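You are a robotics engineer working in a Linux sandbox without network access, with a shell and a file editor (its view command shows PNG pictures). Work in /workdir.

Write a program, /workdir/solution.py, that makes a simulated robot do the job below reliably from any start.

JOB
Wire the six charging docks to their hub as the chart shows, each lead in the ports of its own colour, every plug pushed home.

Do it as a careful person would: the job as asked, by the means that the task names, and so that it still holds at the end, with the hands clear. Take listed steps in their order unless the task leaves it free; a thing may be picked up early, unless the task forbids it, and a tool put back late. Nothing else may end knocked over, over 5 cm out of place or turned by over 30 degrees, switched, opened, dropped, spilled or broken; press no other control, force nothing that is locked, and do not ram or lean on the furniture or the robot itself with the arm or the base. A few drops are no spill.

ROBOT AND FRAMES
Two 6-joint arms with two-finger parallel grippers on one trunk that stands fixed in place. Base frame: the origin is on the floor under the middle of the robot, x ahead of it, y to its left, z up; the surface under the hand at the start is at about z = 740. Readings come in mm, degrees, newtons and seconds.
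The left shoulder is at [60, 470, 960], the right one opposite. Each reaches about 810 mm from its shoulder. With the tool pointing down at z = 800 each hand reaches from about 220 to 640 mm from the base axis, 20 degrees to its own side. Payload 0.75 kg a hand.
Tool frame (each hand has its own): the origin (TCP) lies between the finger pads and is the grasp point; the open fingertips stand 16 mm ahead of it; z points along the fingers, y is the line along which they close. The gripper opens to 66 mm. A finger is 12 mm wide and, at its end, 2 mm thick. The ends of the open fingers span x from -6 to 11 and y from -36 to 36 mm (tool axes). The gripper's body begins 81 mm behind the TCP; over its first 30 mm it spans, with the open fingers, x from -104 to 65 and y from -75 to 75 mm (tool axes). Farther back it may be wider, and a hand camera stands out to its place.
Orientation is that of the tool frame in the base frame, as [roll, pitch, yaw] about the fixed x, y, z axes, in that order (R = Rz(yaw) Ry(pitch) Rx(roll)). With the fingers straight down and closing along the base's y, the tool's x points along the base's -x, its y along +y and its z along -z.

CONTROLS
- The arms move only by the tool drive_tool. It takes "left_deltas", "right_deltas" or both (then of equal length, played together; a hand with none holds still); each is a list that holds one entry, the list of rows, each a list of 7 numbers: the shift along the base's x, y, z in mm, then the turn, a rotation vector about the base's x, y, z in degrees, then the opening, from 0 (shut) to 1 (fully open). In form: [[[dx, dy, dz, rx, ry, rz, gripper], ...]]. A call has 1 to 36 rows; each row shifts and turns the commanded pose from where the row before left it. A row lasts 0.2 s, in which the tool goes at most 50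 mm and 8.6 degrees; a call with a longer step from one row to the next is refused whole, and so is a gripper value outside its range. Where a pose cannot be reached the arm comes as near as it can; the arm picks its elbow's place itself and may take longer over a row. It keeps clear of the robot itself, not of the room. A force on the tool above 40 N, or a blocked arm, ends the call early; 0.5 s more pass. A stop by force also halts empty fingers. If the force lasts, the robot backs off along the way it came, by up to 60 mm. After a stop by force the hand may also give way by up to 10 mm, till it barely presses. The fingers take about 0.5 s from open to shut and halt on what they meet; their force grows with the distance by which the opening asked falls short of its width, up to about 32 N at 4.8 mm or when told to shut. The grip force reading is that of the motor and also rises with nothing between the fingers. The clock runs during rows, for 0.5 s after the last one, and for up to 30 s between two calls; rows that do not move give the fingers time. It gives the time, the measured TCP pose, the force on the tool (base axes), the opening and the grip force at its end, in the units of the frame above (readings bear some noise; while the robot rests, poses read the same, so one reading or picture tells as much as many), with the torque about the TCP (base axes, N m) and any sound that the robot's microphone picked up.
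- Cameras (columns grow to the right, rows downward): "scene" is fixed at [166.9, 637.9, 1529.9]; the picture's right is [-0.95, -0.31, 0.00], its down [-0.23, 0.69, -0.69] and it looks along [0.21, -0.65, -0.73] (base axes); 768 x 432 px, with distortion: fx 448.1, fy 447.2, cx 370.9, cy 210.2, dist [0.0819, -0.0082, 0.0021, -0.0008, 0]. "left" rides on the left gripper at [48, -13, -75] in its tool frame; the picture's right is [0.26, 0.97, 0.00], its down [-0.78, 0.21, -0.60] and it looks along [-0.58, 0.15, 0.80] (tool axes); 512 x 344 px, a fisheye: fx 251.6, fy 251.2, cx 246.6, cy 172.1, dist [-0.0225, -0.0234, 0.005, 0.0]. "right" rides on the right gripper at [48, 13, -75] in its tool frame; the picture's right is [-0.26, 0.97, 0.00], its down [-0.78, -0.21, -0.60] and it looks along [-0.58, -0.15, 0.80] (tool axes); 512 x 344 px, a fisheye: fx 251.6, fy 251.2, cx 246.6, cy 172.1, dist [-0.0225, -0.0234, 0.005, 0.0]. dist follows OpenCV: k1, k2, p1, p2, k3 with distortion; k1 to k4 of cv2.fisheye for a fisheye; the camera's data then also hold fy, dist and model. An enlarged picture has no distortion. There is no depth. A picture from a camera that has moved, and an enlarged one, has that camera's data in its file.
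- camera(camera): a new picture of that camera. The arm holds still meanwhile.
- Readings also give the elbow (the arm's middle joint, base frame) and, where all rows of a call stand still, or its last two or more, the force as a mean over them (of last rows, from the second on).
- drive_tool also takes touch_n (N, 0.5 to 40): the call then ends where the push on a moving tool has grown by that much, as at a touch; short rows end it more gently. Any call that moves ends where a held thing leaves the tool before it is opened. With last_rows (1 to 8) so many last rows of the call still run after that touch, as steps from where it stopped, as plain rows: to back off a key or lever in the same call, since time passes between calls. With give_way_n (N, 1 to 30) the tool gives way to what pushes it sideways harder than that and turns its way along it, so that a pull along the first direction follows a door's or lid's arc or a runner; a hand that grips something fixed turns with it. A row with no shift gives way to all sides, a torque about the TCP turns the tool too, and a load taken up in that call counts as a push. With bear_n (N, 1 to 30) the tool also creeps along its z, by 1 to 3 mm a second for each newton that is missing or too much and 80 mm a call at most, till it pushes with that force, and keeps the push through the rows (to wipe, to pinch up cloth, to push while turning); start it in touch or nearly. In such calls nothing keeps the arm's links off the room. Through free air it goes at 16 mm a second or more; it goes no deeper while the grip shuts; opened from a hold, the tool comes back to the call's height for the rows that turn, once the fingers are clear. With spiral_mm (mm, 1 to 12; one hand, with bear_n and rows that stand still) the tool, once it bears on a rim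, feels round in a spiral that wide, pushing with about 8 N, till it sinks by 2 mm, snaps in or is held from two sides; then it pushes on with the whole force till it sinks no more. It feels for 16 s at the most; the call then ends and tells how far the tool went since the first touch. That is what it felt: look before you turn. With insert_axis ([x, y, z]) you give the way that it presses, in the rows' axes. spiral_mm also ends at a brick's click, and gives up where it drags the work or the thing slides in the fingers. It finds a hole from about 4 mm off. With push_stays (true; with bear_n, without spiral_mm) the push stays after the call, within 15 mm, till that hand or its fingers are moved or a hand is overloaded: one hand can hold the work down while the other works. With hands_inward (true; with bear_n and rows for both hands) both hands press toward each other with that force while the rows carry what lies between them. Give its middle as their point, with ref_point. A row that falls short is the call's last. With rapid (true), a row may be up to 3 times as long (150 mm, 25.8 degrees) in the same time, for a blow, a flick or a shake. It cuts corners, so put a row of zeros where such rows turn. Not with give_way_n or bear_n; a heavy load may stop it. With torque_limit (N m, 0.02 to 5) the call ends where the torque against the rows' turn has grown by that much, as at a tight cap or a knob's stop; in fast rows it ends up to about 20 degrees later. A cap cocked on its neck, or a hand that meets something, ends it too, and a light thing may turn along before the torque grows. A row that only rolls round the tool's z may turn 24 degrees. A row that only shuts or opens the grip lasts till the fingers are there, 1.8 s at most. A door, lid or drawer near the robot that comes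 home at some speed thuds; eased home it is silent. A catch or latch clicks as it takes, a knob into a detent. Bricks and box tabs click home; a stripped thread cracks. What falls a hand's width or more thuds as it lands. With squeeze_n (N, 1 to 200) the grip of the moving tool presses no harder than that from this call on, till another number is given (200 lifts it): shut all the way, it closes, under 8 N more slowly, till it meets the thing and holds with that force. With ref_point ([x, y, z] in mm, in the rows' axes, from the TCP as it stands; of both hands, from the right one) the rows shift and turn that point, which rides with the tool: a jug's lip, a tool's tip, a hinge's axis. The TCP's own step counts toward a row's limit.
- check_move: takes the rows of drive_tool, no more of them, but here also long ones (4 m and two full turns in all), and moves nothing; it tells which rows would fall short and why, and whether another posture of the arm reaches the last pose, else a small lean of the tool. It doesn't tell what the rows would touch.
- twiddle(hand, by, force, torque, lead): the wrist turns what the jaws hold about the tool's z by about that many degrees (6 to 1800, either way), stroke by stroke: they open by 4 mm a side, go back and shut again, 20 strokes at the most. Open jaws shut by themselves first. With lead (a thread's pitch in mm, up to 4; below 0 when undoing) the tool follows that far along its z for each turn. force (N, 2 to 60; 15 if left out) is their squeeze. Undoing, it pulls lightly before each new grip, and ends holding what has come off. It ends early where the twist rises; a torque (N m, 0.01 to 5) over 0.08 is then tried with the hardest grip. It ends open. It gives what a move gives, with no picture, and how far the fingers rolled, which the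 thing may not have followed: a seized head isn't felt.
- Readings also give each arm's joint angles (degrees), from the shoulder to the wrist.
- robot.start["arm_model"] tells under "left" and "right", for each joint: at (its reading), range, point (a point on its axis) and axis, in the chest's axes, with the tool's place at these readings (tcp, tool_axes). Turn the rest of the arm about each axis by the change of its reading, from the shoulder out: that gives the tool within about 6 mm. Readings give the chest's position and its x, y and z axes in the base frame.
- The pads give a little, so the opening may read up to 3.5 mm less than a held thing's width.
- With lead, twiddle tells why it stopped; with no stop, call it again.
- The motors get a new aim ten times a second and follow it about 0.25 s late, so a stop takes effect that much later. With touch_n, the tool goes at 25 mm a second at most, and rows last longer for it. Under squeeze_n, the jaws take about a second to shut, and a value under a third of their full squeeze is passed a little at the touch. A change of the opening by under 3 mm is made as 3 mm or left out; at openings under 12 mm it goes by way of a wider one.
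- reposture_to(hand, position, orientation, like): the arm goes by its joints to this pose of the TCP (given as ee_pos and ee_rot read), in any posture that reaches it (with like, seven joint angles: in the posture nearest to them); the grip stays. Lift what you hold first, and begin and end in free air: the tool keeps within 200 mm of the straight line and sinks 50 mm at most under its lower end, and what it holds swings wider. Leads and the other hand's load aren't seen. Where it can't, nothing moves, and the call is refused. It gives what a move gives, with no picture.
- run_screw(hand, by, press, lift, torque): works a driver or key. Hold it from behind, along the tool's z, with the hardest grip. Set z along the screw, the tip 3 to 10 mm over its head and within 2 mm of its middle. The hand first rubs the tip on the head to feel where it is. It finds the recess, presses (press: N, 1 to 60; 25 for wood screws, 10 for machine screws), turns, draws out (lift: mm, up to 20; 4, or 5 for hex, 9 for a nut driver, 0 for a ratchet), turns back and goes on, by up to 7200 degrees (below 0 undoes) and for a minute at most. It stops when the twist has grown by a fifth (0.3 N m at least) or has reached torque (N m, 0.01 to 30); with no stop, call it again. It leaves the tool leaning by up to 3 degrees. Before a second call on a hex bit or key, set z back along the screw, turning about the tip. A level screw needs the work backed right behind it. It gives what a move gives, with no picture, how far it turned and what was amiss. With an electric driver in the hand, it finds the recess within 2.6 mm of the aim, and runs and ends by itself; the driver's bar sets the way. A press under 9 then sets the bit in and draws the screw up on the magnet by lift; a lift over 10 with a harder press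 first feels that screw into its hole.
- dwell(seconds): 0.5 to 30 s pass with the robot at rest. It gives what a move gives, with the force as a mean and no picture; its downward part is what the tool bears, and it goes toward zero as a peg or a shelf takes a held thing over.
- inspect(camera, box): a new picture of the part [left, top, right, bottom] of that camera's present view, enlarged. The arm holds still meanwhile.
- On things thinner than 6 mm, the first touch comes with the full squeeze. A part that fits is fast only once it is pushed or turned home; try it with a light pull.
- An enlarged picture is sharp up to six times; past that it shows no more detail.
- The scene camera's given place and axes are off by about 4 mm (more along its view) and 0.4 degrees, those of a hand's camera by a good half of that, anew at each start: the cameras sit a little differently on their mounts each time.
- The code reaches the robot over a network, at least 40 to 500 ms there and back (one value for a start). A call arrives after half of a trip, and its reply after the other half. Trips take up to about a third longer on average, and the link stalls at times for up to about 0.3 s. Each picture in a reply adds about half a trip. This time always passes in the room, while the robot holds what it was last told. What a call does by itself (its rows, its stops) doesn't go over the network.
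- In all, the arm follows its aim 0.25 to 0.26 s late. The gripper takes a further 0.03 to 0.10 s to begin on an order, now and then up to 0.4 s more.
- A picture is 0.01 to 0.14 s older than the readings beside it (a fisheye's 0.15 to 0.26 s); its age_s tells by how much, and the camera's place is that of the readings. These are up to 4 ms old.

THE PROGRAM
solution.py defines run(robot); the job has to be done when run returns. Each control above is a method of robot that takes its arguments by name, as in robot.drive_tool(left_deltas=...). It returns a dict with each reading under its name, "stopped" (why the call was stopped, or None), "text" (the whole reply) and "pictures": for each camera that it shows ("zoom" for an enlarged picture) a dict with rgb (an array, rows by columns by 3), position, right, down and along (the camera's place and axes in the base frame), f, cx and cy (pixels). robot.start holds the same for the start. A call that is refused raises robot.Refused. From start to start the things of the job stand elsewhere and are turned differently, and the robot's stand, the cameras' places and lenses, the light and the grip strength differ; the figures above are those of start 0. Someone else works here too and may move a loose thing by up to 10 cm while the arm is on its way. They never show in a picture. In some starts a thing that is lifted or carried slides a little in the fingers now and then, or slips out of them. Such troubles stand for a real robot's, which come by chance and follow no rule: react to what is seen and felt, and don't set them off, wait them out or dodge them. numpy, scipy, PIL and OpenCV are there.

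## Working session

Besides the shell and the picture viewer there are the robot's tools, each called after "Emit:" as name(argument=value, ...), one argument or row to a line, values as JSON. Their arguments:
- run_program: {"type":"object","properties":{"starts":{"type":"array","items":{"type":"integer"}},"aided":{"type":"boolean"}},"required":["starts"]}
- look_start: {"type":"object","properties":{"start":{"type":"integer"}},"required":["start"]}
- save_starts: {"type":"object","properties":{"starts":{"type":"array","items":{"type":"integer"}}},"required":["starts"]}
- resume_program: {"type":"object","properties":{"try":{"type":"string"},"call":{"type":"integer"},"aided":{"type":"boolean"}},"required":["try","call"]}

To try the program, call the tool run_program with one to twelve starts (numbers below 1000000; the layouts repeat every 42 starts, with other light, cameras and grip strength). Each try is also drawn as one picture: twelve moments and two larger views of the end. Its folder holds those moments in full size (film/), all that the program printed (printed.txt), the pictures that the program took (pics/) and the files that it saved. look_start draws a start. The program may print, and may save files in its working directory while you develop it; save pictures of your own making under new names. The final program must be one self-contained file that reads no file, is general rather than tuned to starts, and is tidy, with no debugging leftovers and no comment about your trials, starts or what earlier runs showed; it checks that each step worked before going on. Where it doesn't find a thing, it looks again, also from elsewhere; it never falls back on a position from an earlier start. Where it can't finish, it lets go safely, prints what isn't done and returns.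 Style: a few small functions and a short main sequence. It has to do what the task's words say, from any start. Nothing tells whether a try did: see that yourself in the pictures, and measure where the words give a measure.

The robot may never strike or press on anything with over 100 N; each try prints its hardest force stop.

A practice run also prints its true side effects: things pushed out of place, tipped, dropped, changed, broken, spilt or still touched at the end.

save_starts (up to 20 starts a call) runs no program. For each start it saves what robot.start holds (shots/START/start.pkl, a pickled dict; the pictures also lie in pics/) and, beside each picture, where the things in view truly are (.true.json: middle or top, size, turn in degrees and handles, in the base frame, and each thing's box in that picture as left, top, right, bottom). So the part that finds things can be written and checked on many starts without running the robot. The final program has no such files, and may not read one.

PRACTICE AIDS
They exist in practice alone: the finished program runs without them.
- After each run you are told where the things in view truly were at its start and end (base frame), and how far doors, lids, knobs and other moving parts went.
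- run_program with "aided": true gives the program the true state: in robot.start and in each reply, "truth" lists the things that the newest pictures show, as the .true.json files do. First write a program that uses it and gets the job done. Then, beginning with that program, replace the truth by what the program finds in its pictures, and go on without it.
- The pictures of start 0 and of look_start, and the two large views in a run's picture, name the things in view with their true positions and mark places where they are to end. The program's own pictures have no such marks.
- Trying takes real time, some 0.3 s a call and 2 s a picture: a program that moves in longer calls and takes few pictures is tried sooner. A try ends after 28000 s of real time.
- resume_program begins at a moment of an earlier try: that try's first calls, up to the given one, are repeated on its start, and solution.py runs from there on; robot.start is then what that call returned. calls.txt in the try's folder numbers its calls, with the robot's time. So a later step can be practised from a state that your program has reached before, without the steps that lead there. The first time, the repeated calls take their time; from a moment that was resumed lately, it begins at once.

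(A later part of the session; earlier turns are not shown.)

Emit:
run_program(
  starts=[1,19],
)

```text
start 1: the program ran to its end; ended at 148 s after 103 calls; force stops 0; side effects: none; picture: runs/010_start1/film.png
truly, at the start (base frame, mm): blue lead middle [312.0, 91.0, 742.0]; flat blue plug middle [315.0, -79.0, 746.0], turned -179.0 degrees; round blue plug middle [309.0, 260.0, 746.0], turned 1.0 degrees; yellow lead middle [234.0, 145.0, 742.0]; flat yellow plug middle [239.0, -25.0, 746.0], turned -178.0 degrees; round yellow plug middle [229.0, 314.0, 746.0], turned 2.0 degrees; red lead middle [428.0, -9.0, 742.0]; flat red plug middle [425.0, -179.0, 746.0], turned 179.0 degrees; round red plug middle [430.0, 160.0, 746.0], turned -1.0 degrees; green lead middle [355.0, -250.0, 742.0]; flat green plug middle [355.0, -81.0, 746.0], turned 0.0 degrees; round green plug middle [356.0, -420.0, 746.0], turned -180.0 degrees; purple lead middle [250.0, -376.0, 742.0]; flat purple plug middle [230.0, -208.0, 746.0], turned 7.0 degrees; round purple plug middle [271.0, -545.0, 746.0], turned -173.0 degrees; orange lead middle [400.0, -236.0, 742.0]
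truly, at the end (base frame, mm): blue lead middle [312.0, 91.0, 742.0]; flat blue plug middle [315.0, -79.0, 746.0], turned -179.0 degrees; round blue plug middle [309.0, 260.0, 746.0], turned 1.0 degrees; yellow lead middle [234.0, 145.0, 742.0]; flat yellow plug middle [239.0, -25.0, 746.0], turned -178.0 degrees; round yellow plug middle [229.0, 314.0, 746.0], turned 2.0 degrees; red lead middle [428.0, -9.0, 742.0]; flat red plug middle [425.0, -179.0, 746.0], turned 179.0 degrees; round red plug middle [430.0, 160.0, 746.0], turned -1.0 degrees; green lead middle [355.0, -250.0, 742.0]; flat green plug middle [355.0, -81.0, 746.0], turned 0.0 degrees; round green plug middle [356.0, -420.0, 746.0], turned -180.0 degrees; purple lead middle [250.0, -376.0, 742.0]; flat purple plug middle [230.0, -208.0, 746.0], turned 7.0 degrees; round purple plug middle [271.0, -545.0, 746.0], turned -173.0 degrees; orange lead middle [400.0, -236.0, 742.0]
72.   743.92] [-10.84  -3.03  91.51] 0.9
[46] lying yellow [(0.34, 'flat'), (0.33, 'flat'), (0.29, 'round'), (0.38, 'round'), (0.16, 'flat'), (0.31, 'flat')]
[46] yellow round 0.38 [744.38 493.46 746.43] [ -0.06  -0.43 -88.53] 0.9
[51] lying green [(0.76, 'flat'), (0.66, 'flat'), (0.09, 'round'), (0.25, 'round'), (0.45, 'flat'), (0.2, 'flat')]
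[51] green flat 0.76 [358.41 -74.11 742.79] [-6.77 -0.95 91.27] 0.9
[52] lying green [(0.1, 'flat'), (0.2, 'flat'), (0.84, 'round'), (0.73, 'round'), (0.32, 'flat'), (0.28, 'flat')]
[52] green round 0.84 [ 364.55 -410.95  746.5 ] [  7.98  -0.71 -89.02] 0.8
[53] lying orange [(0.99, 'flat'), (0.76, 'flat'), (0.37, 'round'), (0.21, 'round'), (0.14, 'flat'), (0.58, 'flat')]
[53] orange flat 0.99 [392.33 -60.05 742.59] [-7.12  2.55 93.91] 1.0
[54] lying orange [(0.11, 'flat'), (0.25, 'flat'), (1.13, 'round'), (0.21, 'round'), (0.38, 'flat'), (0.21, 'flat')]
[54] orange round 1.13 [ 419.74 -395.75  746.4 ] [  8.53   1.34 -84.62] 0.8
[55] lying purple [(0.45, 'flat'), (0.26, 'flat'), (0.31, 'round'), (0.44, 'round'), (0.29, 'flat'), (0.41, 'flat')]
[55] purple flat 0.45 [ 285.52 -533.69  746.  ] [ -1.68   0.27 -77.54] 0.8
[57] lying green [(0.68, 'flat'), (0.52, 'flat'), (0.22, 'round'), (0.16, 'round'), (0.19, 'flat'), (0.44, 'flat')]
[57] green flat 0.68 [356.87 -81.98 745.83] [-0.58 -1.03 90.91] 0.9
[58] lying green [(0.22, 'flat'), (0.14, 'flat'), (0.93, 'round'), (0.21, 'round'), (0.51, 'flat'), (0.18, 'flat')]
[58] green round 0.93 [ 365.08 -415.83  744.91] [ 11.58  -1.   -88.96] 0.9
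[59] lying orange [(0.22, 'flat'), (0.12, 'flat'), (0.17, 'round'), (0.23, 'round'), (0.27, 'flat'), (0.08, 'flat')]
[59] orange flat 0.27 [ 389.9  -192.45  747.92] [ 89.67  -0.86 -59.44] 0.9
[60] lying orange [(0.29, 'flat'), (0.38, 'flat'), (0.32, 'round'), (0.38, 'round'), (0.6, 'flat'), (0.68, 'flat')]
[60] orange flat 0.68 [390.75 -73.   748.4 ] [90.54  3.03 93.62] 1.0
[61] lying orange [(0.2, 'flat'), (0.17, 'flat'), (0.17, 'round'), (0.32, 'round'), (0.2, 'flat'), (0.26, 'flat')]
[61] orange round 0.32 [ 414.48 -190.96  745.86] [ -3.31  -0.52 104.22] 0.9
[62] lying orange [(0.35, 'flat'), (0.24, 'flat'), (1.13, 'round'), (0.83, 'round'), (0.38, 'flat'), (0.33, 'flat')]
[62] orange round 1.13 [ 420.58 -400.02  744.67] [  6.86  -2.29 -86.1 ] 1.0
[63] lying purple [(0.25, 'flat'), (0.23, 'flat'), (0.65, 'round'), (0.14, 'round'), (0.21, 'flat'), (0.7, 'flat')]
[63] purple flat 0.7 [ 283.86 -543.63  748.61] [ 90.48   0.19 -81.49] 1.0

start 19: the program ran to its end; ended at 162 s after 90 calls; force stops 0; side effects: none; picture: runs/010_start19/film.png
truly, at the start (base frame, mm): blue lead middle [524.0, 236.0, 742.0]; flat blue plug middle [520.0, 66.0, 746.0], turned 179.0 degrees; round blue plug middle [528.0, 405.0, 746.0], turned -1.0 degrees; yellow lead middle [329.0, 113.0, 742.0]; flat yellow plug middle [330.0, -57.0, 746.0], turned -180.0 degrees; round yellow plug middle [328.0, 282.0, 746.0], turned 0.0 degrees; red lead middle [472.0, 122.0, 742.0]; flat red plug middle [498.0, -46.0, 746.0], turned -171.0 degrees; round red plug middle [445.0, 289.0, 746.0], turned 9.0 degrees; green lead middle [544.0, -398.0, 744.0]; flat green plug middle [509.0, -223.0, 746.0], turned 22.0 degrees; round green plug middle [638.0, -537.0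, 746.0], turned -158.0 degrees; purple lead middle [427.0, -252.0, 743.0]; flat purple plug middle [436.0, -84.0, 746.0], turned 0.0 degrees; round purple plug middle [437.0, -423.0, 746.0], turned -180.0 degrees; orange lead middle [449.0, -335.0, 742.0]
truly, at the end (base frame, mm): blue lead middle [524.0, 236.0, 742.0]; flat blue plug middle [520.0, 66.0, 746.0], turned 179.0 degrees; round blue plug middle [528.0, 405.0, 746.0], turned -1.0 degrees; yellow lead middle [329.0, 113.0, 742.0]; flat yellow plug middle [330.0, -57.0, 746.0], turned -180.0 degrees; red lead middle [472.0, 122.0, 742.0]; flat red plug middle [498.0, -46.0, 746.0], turned -171.0 degrees; green lead middle [544.0, -398.0, 744.0]; flat green plug middle [509.0, -223.0, 746.0], turned 22.0 degrees; round green plug middle [638.0, -537.0, 746.0], turned -158.0 degrees; purple lead middle [427.0, -252.0, 743.0]; flat purple plug middle [436.0, -84.0, 746.0], turned 0.0 degrees; round purple plug middle [437.0, -423.0, 746.0], turned -180.0 degrees; orange lead middle [449.0, -335.0, 742.0]; flat orange plug middle [445.0, -167.0, 746.0], turned 1.0 degrees; round orange plug middle [454.0, -506.0, 746.0], turned -179.0 degrees
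06  745.48] [89.81 -1.33 75.42] 1.1
[32] lying red [(0.72, 'flat'), (0.54, 'flat'), (0.24, 'round'), (0.38, 'round'), (0.14, 'flat'), (0.78, 'flat')]
[32] red flat 0.78 [503.09 -37.45 749.45] [ 85.66   3.16 -78.17] 1.1
[33] lying yellow [(1.0, 'flat'), (0.77, 'flat'), (0.25, 'round'), (0.48, 'round'), (0.43, 'flat'), (0.23, 'flat')]
[33] yellow flat 1.0 [337.77 -55.77 744.08] [  4.57   0.17 -89.34] 1.2
[34] lying yellow [(0.14, 'flat'), (0.1, 'flat'), (0.05, 'round'), (0.12, 'round'), (0.04, 'flat'), (0.12, 'flat')]
[34] yellow flat 0.14 [ 527.19 -305.08  745.55] [   0.01   -0.29 -104.42] 1.1
[35] lying yellow [(0.13, 'flat'), (0.04, 'flat'), (0.1, 'round'), (0.14, 'round'), (0.03, 'flat'), (0.15, 'flat')]
[35] yellow flat 0.15 [ 538.74 -388.23  748.14] [  90.33   -0.22 -105.73] 1.1
[36] lying yellow [(0.02, 'flat'), (0.03, 'flat'), (0.03, 'round'), (0.08, 'round'), (0.05, 'flat'), (0.06, 'flat')]
[36] yellow round 0.08 [ 553.06 -461.83  745.16] [ -0.34  -1.56 -32.02] 1.1
[42] lying green [(0.58, 'flat'), (0.69, 'flat'), (0.43, 'round'), (0.4, 'round'), (0.86, 'flat'), (0.82, 'flat')]
[42] green flat 0.86 [ 513.51 -216.75  748.84] [ 92.47  -3.12 115.12] 1.2
[43] lying orange [(1.16, 'flat'), (0.9, 'flat'), (0.32, 'round'), (0.16, 'round'), (0.72, 'flat'), (0.33, 'flat')]
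[43] orange flat 1.16 [ 452.47 -159.75  742.77] [-6.11  0.11 92.  ] 1.1
[44] lying purple [(0.56, 'flat'), (0.14, 'flat'), (0.58, 'round'), (0.26, 'round'), (0.47, 'flat'), (0.13, 'flat')]
[44] purple round 0.58 [438.29 -77.11 745.33] [ 1.87 -0.73 91.23] 1.1
[46] lying green [(0.26, 'flat'), (0.22, 'flat'), (1.08, 'round'), (0.97, 'round'), (0.42, 'flat'), (0.27, 'flat')]
[46] green round 1.08 [ 648.29 -530.86  745.26] [-21.5    4.66 -62.95] 1.2
[47] lying orange [(1.12, 'flat'), (0.91, 'flat'), (0.22, 'round'), (0.35, 'round'), (0.76, 'flat'), (0.3, 'flat')]
[47] orange flat 1.12 [ 451.58 -160.41  744.46] [-1.18  0.83 91.11] 1.0
[48] lying orange [(0.35, 'flat'), (0.18, 'flat'), (1.16, 'round'), (0.2, 'round'), (0.44, 'flat'), (0.16, 'flat')]
[48] orange round 1.16 [ 463.06 -500.73  745.18] [  4.17  -0.22 -88.07] 1.0
[49] lying purple [(0.6, 'flat'), (0.51, 'flat'), (0.21, 'round'), (0.45, 'round'), (0.61, 'flat'), (0.44, 'flat')]
[49] purple flat 0.61 [439.61 -84.98 748.78] [91.95  0.65 90.12] 1.0
[50] lying purple [(0.23, 'flat'), (0.26, 'flat'), (1.14, 'round'), (0.27, 'round'), (0.48, 'flat'), (0.18, 'flat')]
[50] purple round 1.14 [ 445.52 -417.81  744.39] [ 10.91  -0.49 -89.86] 1.4
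```

```bash
cd /workdir && ls && cat build.sh && cat parts/10_arm.py
```

```text
__pycache__
ba.py
build.sh
dbg.py
e.py
hubfits.pkl
hubposes.pkl
m1.py
m10.py
m2.py
m3.py
m4.py
m5.py
m6.py
m7.py
m8.py
m9.py
mont.py
parts
pics
plot.py
runs
shots
solution.py
start0
tr.py
v
vd.py
vl.py
xlib.py
#!/bin/bash
cd /workdir; cat parts/*.py "$@" > solution.py; python3 -m py_compile solution.py
import cv2
import numpy as np
from scipy.optimize import least_squares
from scipy.spatial.transform import Rotation

# ---------------------------------------------------------------- poses


def pose(position=(0, 0, 0), rotation=np.eye(3)):
    T = np.eye(4)
    T[:3, :3], T[:3, 3] = rotation, position
    return T


def turn(degrees):
    return Rotation.from_rotvec(degrees, degrees=True).as_matrix()


def turn_of(R):
    return Rotation.from_matrix(R[:3, :3]).as_rotvec(degrees=True)


def carry(T, points):
    return np.asarray(points, float) @ T[:3, :3].T + T[:3, 3]


def shifted(T, shift):
    return pose(T[:3, 3] + shift, T[:3, :3])


def step_between(A, B):
    """Shift and turn, in base axes, that lead from pose A to pose B."""
    return np.r_[B[:3, 3] - A[:3, 3], turn_of(B[:3, :3] @ A[:3, :3].T)]


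def stepped(T, step):
    return pose(T[:3, 3] + step[:3], turn(step[3:]) @ T[:3, :3])


inv, norm = np.linalg.inv, np.linalg.norm

# ---------------------------------------------------------------- arms

JOINTS = [0, 1, 3, 4, 5, 6]
PLAY = np.array([0.08, 1.1, 0.38, 0.01, 0.05, 0.01])    # degrees by which friction makes a joint trail
JITTER = np.array([0.05, 0.07, 0.1, 0.2, 0.12, 0.22])   # degrees by which like moves differ


class Arm:
    """One arm, driven with allowance for the friction, sag and reading errors of its joints."""

    def __init__(self, robot, side):
        self.robot, self.side, self.reading = robot, side, robot.start
        self.sign = 1 if side == "left" else -1
        model, chest = robot.start["arm_model"][side], np.round(robot.start["chest position"])
        self.zero = np.array(model["at"])[JOINTS]
        self.limits = np.array(model["range"])[JOINTS]
        self.pivots = np.array(model["point"])[JOINTS] + chest
        self.axes = np.array([a / norm(a) for a in np.array(model["axis"])[JOINTS]])
        self.home = pose(model["tcp"] + chest, turn(turn_of(np.array(model["tool_axes"]).T)))
        self.aim, self.opening = self.read_tool(), 66.0
        self.sag, self.play = np.zeros(6), PLAY.copy()
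        self.doubt = np.array([np.diag([1, (0.2 * p) ** 2]) for p in PLAY])
        self.lens = View(robot.start["pictures"][side])
        self.read_mount = inv(self.home) @ self.lens.pose
        self.error, self.mount = np.zeros(6), self.read_mount

    def get(self, name):
        return np.array(self.reading[f"{self.side}_{name}"])

    def read_tool(self):
        return pose(self.get("ee_pos"), Rotation.from_euler("xyz", self.get("ee_rot"), degrees=True).as_matrix())

    def joints(self):
        return self.solve(self.read_tool(), self.get("joint angles")[JOINTS]) + self.error

    def tool(self):
        return self.forward(self.joints())[0]

    def forward(self, q):
        """Tool pose at joint angles q, and its change per degree of each joint."""
        T, axes, pivots = np.eye(4), [], []
        for axis, pivot, angle in zip(self.axes, self.pivots, q - self.zero):
            axes.append(T[:3, :3] @ axis)
            pivots.append(carry(T, pivot))
            R = cv2.Rodrigues(axis * np.radians(angle))[0]
            T = T @ pose(pivot - R @ pivot, R)
        T = T @ self.home
        return T, np.c_[np.radians(np.cross(axes, T[:3, 3] - pivots)), axes].T

    def solve(self, T, q):
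        for _ in range(25):
            here, J = self.forward(q)
            dq = np.linalg.lstsq(J, step_between(here, T), rcond=1e-4)[0]
            q = q + dq * min(1, 20 / (abs(dq).max() + 1e-9))
            if abs(dq).max() < 1e-3:
                break
        return q

    def command(self, q, way=0):
        """The pose to ask for so that joints that turn this way come to rest at q."""
        return self.forward(q - self.error + self.sag + way * self.play)[0]

    def send(self, aims, **options):
        """Drive the commanded pose through these poses; False if the robot stopped short."""
        rows = []
        for aim in aims:
            step = step_between(self.aim, aim)
            n = int(max(norm(step[:3]) / 49, norm(step[3:]) / 8.4)) + 1
            rows += [[*(step / n), self.opening / 66]] * n
            self.aim = aim
        for i in range(0, len(rows), 36):
            self.reading = self.robot.drive_tool(**{self.side + "_deltas": [rows[i:i + 36]]}, **options)
            if self.reading["stopped"]:
                log("STOPPED", self.side, self.reading["stopped"])  # DBG
                self.aim = self.command(self.joints())
                return False
        return True

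    def learn(self, miss, way, travel):
        """Kalman update of each joint's sag and play from how far a move fell short."""
        for j, P in enumerate(self.doubt):
            P += np.diag([(0.02 * travel) ** 2 + 0.02 ** 2, (0.002 * travel * PLAY[j]) ** 2])
            if way[j]:
                h = np.array([1, way[j]])
                gain = P @ h / (h @ P @ h + JITTER[j] ** 2)
                self.sag[j] += gain[0] * miss[j]
                self.play[j] = np.clip(self.play[j] + gain[1] * miss[j], 0.4 * PLAY[j], 1.8 * PLAY[j])
                P -= np.outer(gain, h @ P)

    def move(self, *goals, speed=30.0, hold=3, free=True):
        """Go in straight lines through the goals (speed in mm a row) and rest free of strain."""
        start = q = self.joints()
        here, aims = self.tool(), []
        for goal in goals:
            step = step_between(here, goal)
            n = int(max(norm(step[:3]) / speed, norm(step[3:]) / 6)) + 1
            for k in range(1, n + 1):
                last, q = q, self.solve(stepped(here, step * k / n), q)
                way = np.sign(q - last) * (abs(q - last) * n > 0.6 * JITTER)
                aims.append(self.command(q, way))
            here = goal
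        done = self.send(aims + aims[-1:] * hold + [self.command(q, way * [1, 0.2, 0.4, 1, 1, 1])])
        if done and free:
            self.learn(q - self.joints(), way, abs(q - start).max())
        return done

    def settle(self, goal, within=0.8, tries=4, **options):
        """Move to the goal, and again until the readings are this near it."""
        for _ in range(tries):
            if not self.move(goal, **options) or norm(step_between(goal, self.tool())[:3]) < within:
                break

    def grip(self, opening, rows=4):
        self.opening = opening
        self.send([self.aim] * rows)

    def look(self, point=None, span=0):
        """A picture from this hand; with a point, enlarged to about span mm round it."""
        if point is None:
            view = View(self.robot.camera(camera=self.side)["pictures"][self.side])
        else:
            point = carry(inv(self.tool() @ self.mount), point)
            size = np.array(self.lens.rgb.shape[1::-1])
            half = np.clip(span / 2 * self.lens.focus[0] / norm(point), 40, size[1] / 2)
            middle = np.clip(self.lens.pixels(point), half, size - half)
            box = [int(c) for c in (*(middle - half), *(middle + half))]
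            view = View(self.robot.inspect(camera=self.side, box=box)["pictures"]["zoom"])
        view.joints = self.solve(view.pose @ inv(self.read_mount), self.joints())
        view.pose = self.forward(view.joints + self.error)[0] @ self.mount
        keep(self, view)  # DBG
        return view
```

```bash
cd /workdir && cat parts/20_sight.py parts/30_shapes.py parts/40_find.py
```

```text
# ---------------------------------------------------------------- sight

HUES = {"blue": (200, 245), "red": (345, 371), "yellow": (42, 68),
        "green": (95, 150), "orange": (15, 42), "purple": (255, 305)}
GAMMA = 2.2


class View:
    """A picture with its camera's model; pose leads from the camera's frame to the base's."""

    def __init__(self, picture):
        self.light = cv2.GaussianBlur((picture["rgb"] / np.float32(255)) ** GAMMA, (0, 0), 0.7)
        self.rgb = cv2.GaussianBlur(picture["rgb"].astype(np.float32), (0, 0), 0.7)
        axes = np.c_[picture["right"], picture["down"], picture["along"]]
        self.pose = pose(picture["position"], turn(turn_of(axes)))
        self.focus = np.array([picture["f"], picture.get("fy", picture["f"])])
        self.centre = np.array([picture["cx"], picture["cy"]])
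        self.bend = picture["dist"] if picture.get("model") == "fisheye" else None
        self.picture = picture  # DBG
        self.hsv, self.masks = cv2.cvtColor(self.rgb / 255, cv2.COLOR_RGB2HSV), {}

    def pixels(self, points):
        """Where points, given in the camera's frame, lie in the picture."""
        side, depth = points[..., :2], points[..., 2:]
        if self.bend is None:
            return side / np.maximum(depth, 1) * self.focus + self.centre
        off = norm(side, axis=-1, keepdims=True) + 1e-9
        angle = np.minimum(np.arctan2(off, depth), 1.5)
        return side / off * angle * np.polyval([*self.bend[::-1], 1], angle ** 2) * self.focus + self.centre

    def mask(self, colour):
        """How surely, from 0 to 1, each pixel has this colour."""
        if colour not in self.masks:
            hue, sat, val = cv2.split(self.hsv)
            low, high = HUES[colour]
            hue = (hue - low + 20) % 360 - 20
            sure = ramp(np.minimum(hue, high - low - hue), -2, 2) * ramp(sat * val, 0.05, 0.1)
            if colour == "orange":
                glow = sat + 0.5 * val
                wood = np.median(glow[sure > 0.5]) if (sure > 0.5).any() else 0.9
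                sure = sure * ramp(glow - min(wood, 0.98), 0.15, 0.25)
            self.masks[colour] = sure * ramp(sat, 0.35, 0.5)
        return self.masks[colour]


def ramp(x, low, high):
    return np.clip((x - low) / (high - low), 0, 1)


def sample(image, pixels):
    return cv2.remap(image, pixels.astype(np.float32), None, cv2.INTER_LINEAR)


def outline(view, T, points, spacing=1.0):
    """Points along the outline of a convex shape at T in the camera's frame, with outward normals."""
    pixels = view.pixels(carry(T, points))
    hull = cv2.convexHull(pixels.astype(np.float32), returnPoints=False)[:, 0]
    hull = np.r_[hull, hull[0]]
    along = np.r_[0, np.cumsum(norm(np.diff(points[hull], axis=0), axis=1))]
    at = np.arange(spacing / 2, along[-1], spacing)
    edge = np.diff(pixels[hull], axis=0)[np.searchsorted(along, at) - 1]
    normals = edge[:, ::-1] * [1, -1] / (norm(edge, axis=1, keepdims=True) + 1e-9)
    return np.transpose([np.interp(at, along, c) for c in points[hull].T]), normals


def edges(view, colour, pixels, normals, reach):
    """How far along each normal the colour ends (nan where it doesn't)."""
    steps = np.arange(-reach - 6, reach + 7)
    line = pixels[:, None] + steps[:, None] * normals[:, None]
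    rgb, inside = sample(view.light, line), sample(view.mask(colour), line)
    slope = norm(rgb[:, 2:] - rgb[:, :-2], axis=2)
    drop = (inside[:, :-10] + inside[:, 2:-8] - inside[:, 8:-2] - inside[:, 10:]) / 2
    score = slope[:, 4:-4] * np.clip(drop, 0, 1) ** 2 * np.exp(-0.5 * (steps[5:-5] / reach) ** 2)
    row, best = np.arange(len(line))[:, None], score.argmax(axis=1)[:, None]
    near = best + 4 + np.arange(-3, 4)
    weight = np.maximum(slope[row, near] - 0.5 * slope[row, near].max(axis=1, keepdims=True), 0) + 1e-9
    found = (weight * steps[near + 1]).sum(axis=1) / weight.sum(axis=1)
    framed = ((line > 0) & (line < np.array(view.rgb.shape[1::-1]) - 1))[row, near].all(axis=(1, 2))
    return np.where((drop[row, best][:, 0] > 0.4) & framed, found, np.nan)


def grid(step, *spans):
    """All shifts within plus and minus the spans along x, y and z."""
    return np.stack(np.meshgrid(*[np.arange(-(s // step), s // step + 1) * step for s in spans]), -1).reshape(-1, 3)


def search(view, shapes, T, shifts, margin):
    """Shift shapes from T (camera's frame) to where their colours lie most inside and least outside them."""
    scores, shifts = 0, shifts @ T[:3, :3].T
    for colour, points, sign in shapes:
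        rim, normals = outline(view, T, points, 2.5 * margin)
        pixels = view.pixels(carry(T, rim) + shifts[:, None])
        out = sign * normals * margin * view.focus[0] / norm(T[:3, 3] + shifts, axis=1)[:, None, None]
        mask = view.mask(colour)
        scores = scores + (sample(mask, pixels - out) - sample(mask, pixels + out)).mean(axis=1) / len(shapes)
    return scores.max(), shifted(T, shifts[scores.argmax()])


def nudged(T, x):
    return T @ pose(x[:3], turn(x[3:]))


def fit(view, shapes, guess, doubt, reaches=(4, 2, 1, 0.5, 0.5), seen=None):
    """Lay coloured shapes onto their edges in a picture, starting from a guess in the camera's frame.

    A shape is (colour, points, 1 for a blot or -1 for a hole); doubt is the guess's spread in mm and
    degrees along the shapes' axes. Gives the pose, and how much of each outline matches.
    """
    x, doubt = np.zeros(6), np.array(doubt, float)
    for reach in reaches:
        T = nudged(guess, x)
        scale = view.focus[0] / norm(T[:3, 3])
        parts = [(outline(view, T, points), colour, sign) for colour, points, sign in shapes]
        points = np.concatenate([p for (p, _), _, _ in parts])
        normals = np.concatenate([n * sign for (_, n), _, sign in parts])
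        owner = np.concatenate([[i] * len(p) for i, ((p, _), _, _) in enumerate(parts)])
        pixels = view.pixels(carry(T, points))
        found = np.concatenate([edges(view, colour, pixels[owner == i], normals[owner == i], int(reach * scale) + 2)
                                for i, (_, colour, _) in enumerate(parts)])
        shown = np.ones(len(points), bool) if seen is None else seen(points, T)
        use = np.isfinite(found) & shown

        def misses(x):
            return ((view.pixels(carry(nudged(guess, x), points[use])) - pixels[use]) * normals[use]).sum(1) - found[use]

        spread = max(0.25 * reach * scale, 0.5)
        for _ in range(4):
            miss = misses(x)
            J = np.transpose([(misses(x + d) - miss) / 0.01 for d in np.eye(6) * 0.01])
            weight = 1 / (1 + (miss / spread) ** 2) ** 2 / (2 * spread) ** 2
            x -= np.linalg.solve(J.T * weight @ J + np.diag(doubt ** -2), J.T * weight @ miss + x / doubt ** 2)
    hit = np.zeros(len(points))
    hit[use] = abs(misses(x)) < max(0.35 * scale, 1.0)
    if DEBUG is not None: DEBUG.append((view, view.pixels(carry(nudged(guess, x), points)), hit, shown, normals, pixels + normals * found[:, None]))  # DBG
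    return nudged(guess, x), np.bincount(owner, hit) / np.maximum(np.bincount(owner, shown), 1)
DEBUG = None  # DBG


# ---------------------------------------------------------------- the things (mm)
# Ports and plugs share a frame: x into the port, z up, the origin on the face that the plug seats against.

TABLE, PORT_HEIGHT, PITCH = 740.0, 26.0, 36.0
PLUG_LENGTH, PLUG_HEIGHT, METAL = 30.0, 12.0, 9.0
PLUG_WIDTH = {"flat": 17.0, "round": 13.0}
ROUNDING = {"flat": 1.5, "round": 4.0}


def plate(width, height, radius, centre=(0, 0, 0)):
    """Rim of a rounded rectangle across x."""
    a = np.radians(np.arange(3.75, 360, 7.5))
    ring = np.c_[0 * a, np.cos(a), np.sin(a)]
    return centre + ring * radius + np.sign(ring) * [0, width / 2 - radius, height / 2 - radius]


def plug_shapes(colour, kind):
    width, r = PLUG_WIDTH[kind], ROUNDING[kind]
    body = [plate(width - 2 * (r - s), PLUG_HEIGHT - 2 * (r - s), s, (x, 0, 0))
            for a in np.radians(np.linspace(0, 89, 7)) for s, d in [(r * np.cos(a), r - r * np.sin(a))]
            for x in (-d, d - PLUG_LENGTH)]
    sleeve = [plate(7.6, 7.6, 3.8, (-PLUG_LENGTH, 0, 0)), plate(5.4, 5.4, 2.7, (-PLUG_LENGTH - 10, 0, 0))]
    return [(colour, np.concatenate(body), 1), (colour, np.concatenate(sleeve), 1)]


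def port_shapes(colour, kind, y=0.0):
    """The patch round a port, the mark on top of its housing, and the port's own rim."""
    if kind == "flat":
        patch, mark, hole = plate(27.8, 29.8, 2), plate(28, 24, 2)[:, ::-1] + [17.8, 0, 26.4], plate(14, 6.3, 0.1)
    else:
        patch, mark, hole = plate(24, 24, 12), plate(56, 12, 2)[:, ::-1] + [8.5, 0, 20], plate(7.6, 7.6, 3.8)
    return [(colour, patch + [0, y, 0], 1), (colour, mark + [0, y, 0], 1), (colour, hole + [0, y, 0], -1)]


HUB_Y = {colour: (2.5 - i) * PITCH for i, colour in enumerate(HUES)}
HUB = [shape for colour, y in HUB_Y.items() for shape in port_shapes(colour, "flat", y)[:2]]


# ---------------------------------------------------------------- finding things


def hand(position, yaw=0.0, tilt=0.0):
    """Tool pose with the fingers down, tilted to point ahead, and the camera behind them."""
    return pose(position, turn([0, 0, yaw]) @ turn([0, -tilt, 0]) @ np.diag([-1.0, 1, -1]))


def park(arm):
    arm.opening = 66.0
    here = arm.tool()
    arm.move(shifted(here, [0, 0, max(0, 950 - here[2, 3])]), hand([300, 480 * arm.sign, 1000]))


def find_hub(arm):
    """Rough pose of the hub, seen from high up."""
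    for y, tilt in ((60, 35), (-60, 35), (200, 30), (60, 20)):
        arm.move(hand([310, y * arm.sign, 1000], 0, tilt))
        view = arm.look()
        starts = [inv(view.pose) @ pose([520, 0, TABLE + PORT_HEIGHT + z], turn([0, 0, yaw]))
                  for yaw in range(-12, 13, 4) for z in (-15, 15)]
        _, T = max((search(view, HUB, T, grid(7, 160, 300, 0), 4) for T in starts), key=lambda r: r[0])
        T, match = fit(view, HUB, T, [20, 20, 20, 5, 5, 5], (6, 4, 3, 2, 1, 1))
        if match.mean() > 0.45:
            return view, T
    raise Unfinished("the hub was not found")


def adjust(sights, hub):
    """Find the arms' joint errors, their cameras' mounts and the hub's pose that explain all sights of the hub."""
    arms = list(sights)

    def unpack(x):
        return pose([*x[:2], TABLE + PORT_HEIGHT], turn([0, 0, x[2]])), zip(arms, x[3:].reshape(-1, 2, 6))

    def misses(x):
        (hub, parts), out = unpack(x), []
        for arm, (error, mount) in parts:
            out += [error / [1, 1, 1, 4, 4, 4], mount / [1.5, 1.5, 1.5, 0.3, 0.3, 0.3]]
            for q, T in sights[arm]:
                seen = arm.forward(q + error)[0] @ nudged(arm.read_mount, mount) @ T
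                out.append(step_between(hub, seen) / [1, 1, 1, 0.4, 0.4, 0.4])
        return np.concatenate(out)

    found = least_squares(misses, np.r_[hub[:2, 3], np.zeros(1 + 12 * len(arms))], loss="soft_l1", f_scale=2, max_nfev=30)
    hub, parts = unpack(found.x)
    for arm, (error, mount) in parts:
        arm.error, arm.mount = error, nudged(arm.read_mount, mount)
    log("adjust", found.x, np.sqrt(np.mean(found.fun ** 2)))  # DBG
    return hub


def find_docks(arm, hub):
    """The ports of the docks on this arm's side of the hub, by colour."""
    docks = {}
    for y in (250, 200, 320):
        arm.move(hub @ hand([-120, y * arm.sign, 150], 0, 35))
        wide = arm.look()
        for colour in HUES.keys() - docks.keys():
            shapes = port_shapes(colour, "round")
            score, T = search(wide, shapes[:2], inv(wide.pose) @ hub @ pose([0, 290 * arm.sign, 0]), grid(3, 30, 160, 6), 2.5)
            if score > 0.5:
                view = arm.look(carry(wide.pose, T[:3, 3]), 100)
                T, match = fit(view, shapes, inv(view.pose) @ wide.pose @ T, [5, 5, 5, 1, 1, 2])
                log("dock", colour, round(score, 2), step_between(hub, view.pose @ T), match)  # DBG
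                if match[0] > 0.5:
                    docks[colour] = pose((view.pose @ T)[:3, 3], hub[:3, :3])
        if len(docks) >= len(HUES) / 2:
            break
    return docks


def survey(arms):
    """Calibrate both arms on the hub; gives the hub's pose and every port's, by colour and kind of plug."""
    sights, ports = {}, {}
    for arm in arms:
        park(arm)
    for arm in arms:
        view, T = find_hub(arm)
        sights[arm] = [(view.joints, T)]
        hub = adjust(sights, view.pose @ T)
        for x, y, z, yaw, tilt in ((-130, 0, 130, 0, 40), (-110, 70, 70, -25, 25), (-110, -50, 70, 25, 25),
                                   (-100, 0, 65, 0, 25), (-60, 0, 150, 0, 10)):
            arm.move(hub @ hand([x, y * arm.sign, z], yaw * arm.sign, tilt))
            view = arm.look(hub[:3, 3], 230)
            _, T = search(view, HUB, inv(view.pose) @ hub, grid(3, 15, 15, 9), 3)
            T, match = fit(view, HUB, T, [10, 10, 10, 3, 3, 3])
            if match.mean() > 0.3:
                sights[arm].append((view.joints, T))
                hub = adjust(sights, hub)
        park(arm)
    for arm in arms:
        ports.update({(colour, "round"): T for colour, T in find_docks(arm, hub).items()})
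        park(arm)
    ports.update({(colour, "flat"): hub @ pose([0, y, 0]) for colour, y in HUB_Y.items()})
    return hub, ports


def blots(view, colour):
    """Places on the table where this colour lies thicker than a cord."""
    y, x = np.meshgrid(np.arange(-800, 800, 1.5), np.arange(140, 760, 1.5))
    table = np.dstack([x, y, np.full_like(x, TABLE + PLUG_HEIGHT / 2)])
    mask = (sample(view.mask(colour), view.pixels(carry(inv(view.pose), table))) > 0.5).astype(np.uint8)
    depth = cv2.distanceTransform(mask, cv2.DIST_L2, 5) * 1.5
    count, labels = cv2.connectedComponents((depth > 5).astype(np.uint8))
    return [np.average(table[labels == i], axis=0, weights=depth[labels == i] - 5)
            for i in range(1, count) if (labels == i).sum() > 8]


def fit_lying(view, colour, middle):
    """Match, kind and pose of a plug that lies on the table about here."""
    results = []
    for kind, roll in (("flat", 0), ("round", 0), ("flat", 90)):
        shapes, height = plug_shapes(colour, kind), PLUG_WIDTH[kind] if roll else PLUG_HEIGHT
        starts = [pose([*middle[:2], TABLE + height / 2], turn([0, 0, yaw]) @ turn([roll, 0, 0])) @ pose([15, 0, 0])
                  for yaw in range(0, 360, 15)]
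        shifts = grid(2, 8, 8, 0) @ turn([roll, 0, 0])
        for _, T in sorted((search(view, shapes, inv(view.pose) @ T, shifts, 1.5) for T in starts), key=lambda r: -r[0])[:2]:
            T, match = fit(view, shapes, T, [3, 3, 3, 4 if kind == "flat" else 15, 4, 4], (3, 2, 1, 0.5))
            results.append((match[0] + 0.5 * match[1], kind, view.pose @ T))
    log("lying", colour, [(round(m, 2), k) for m, k, _ in results])  # DBG
    return max(results, key=lambda r: r[0])
```

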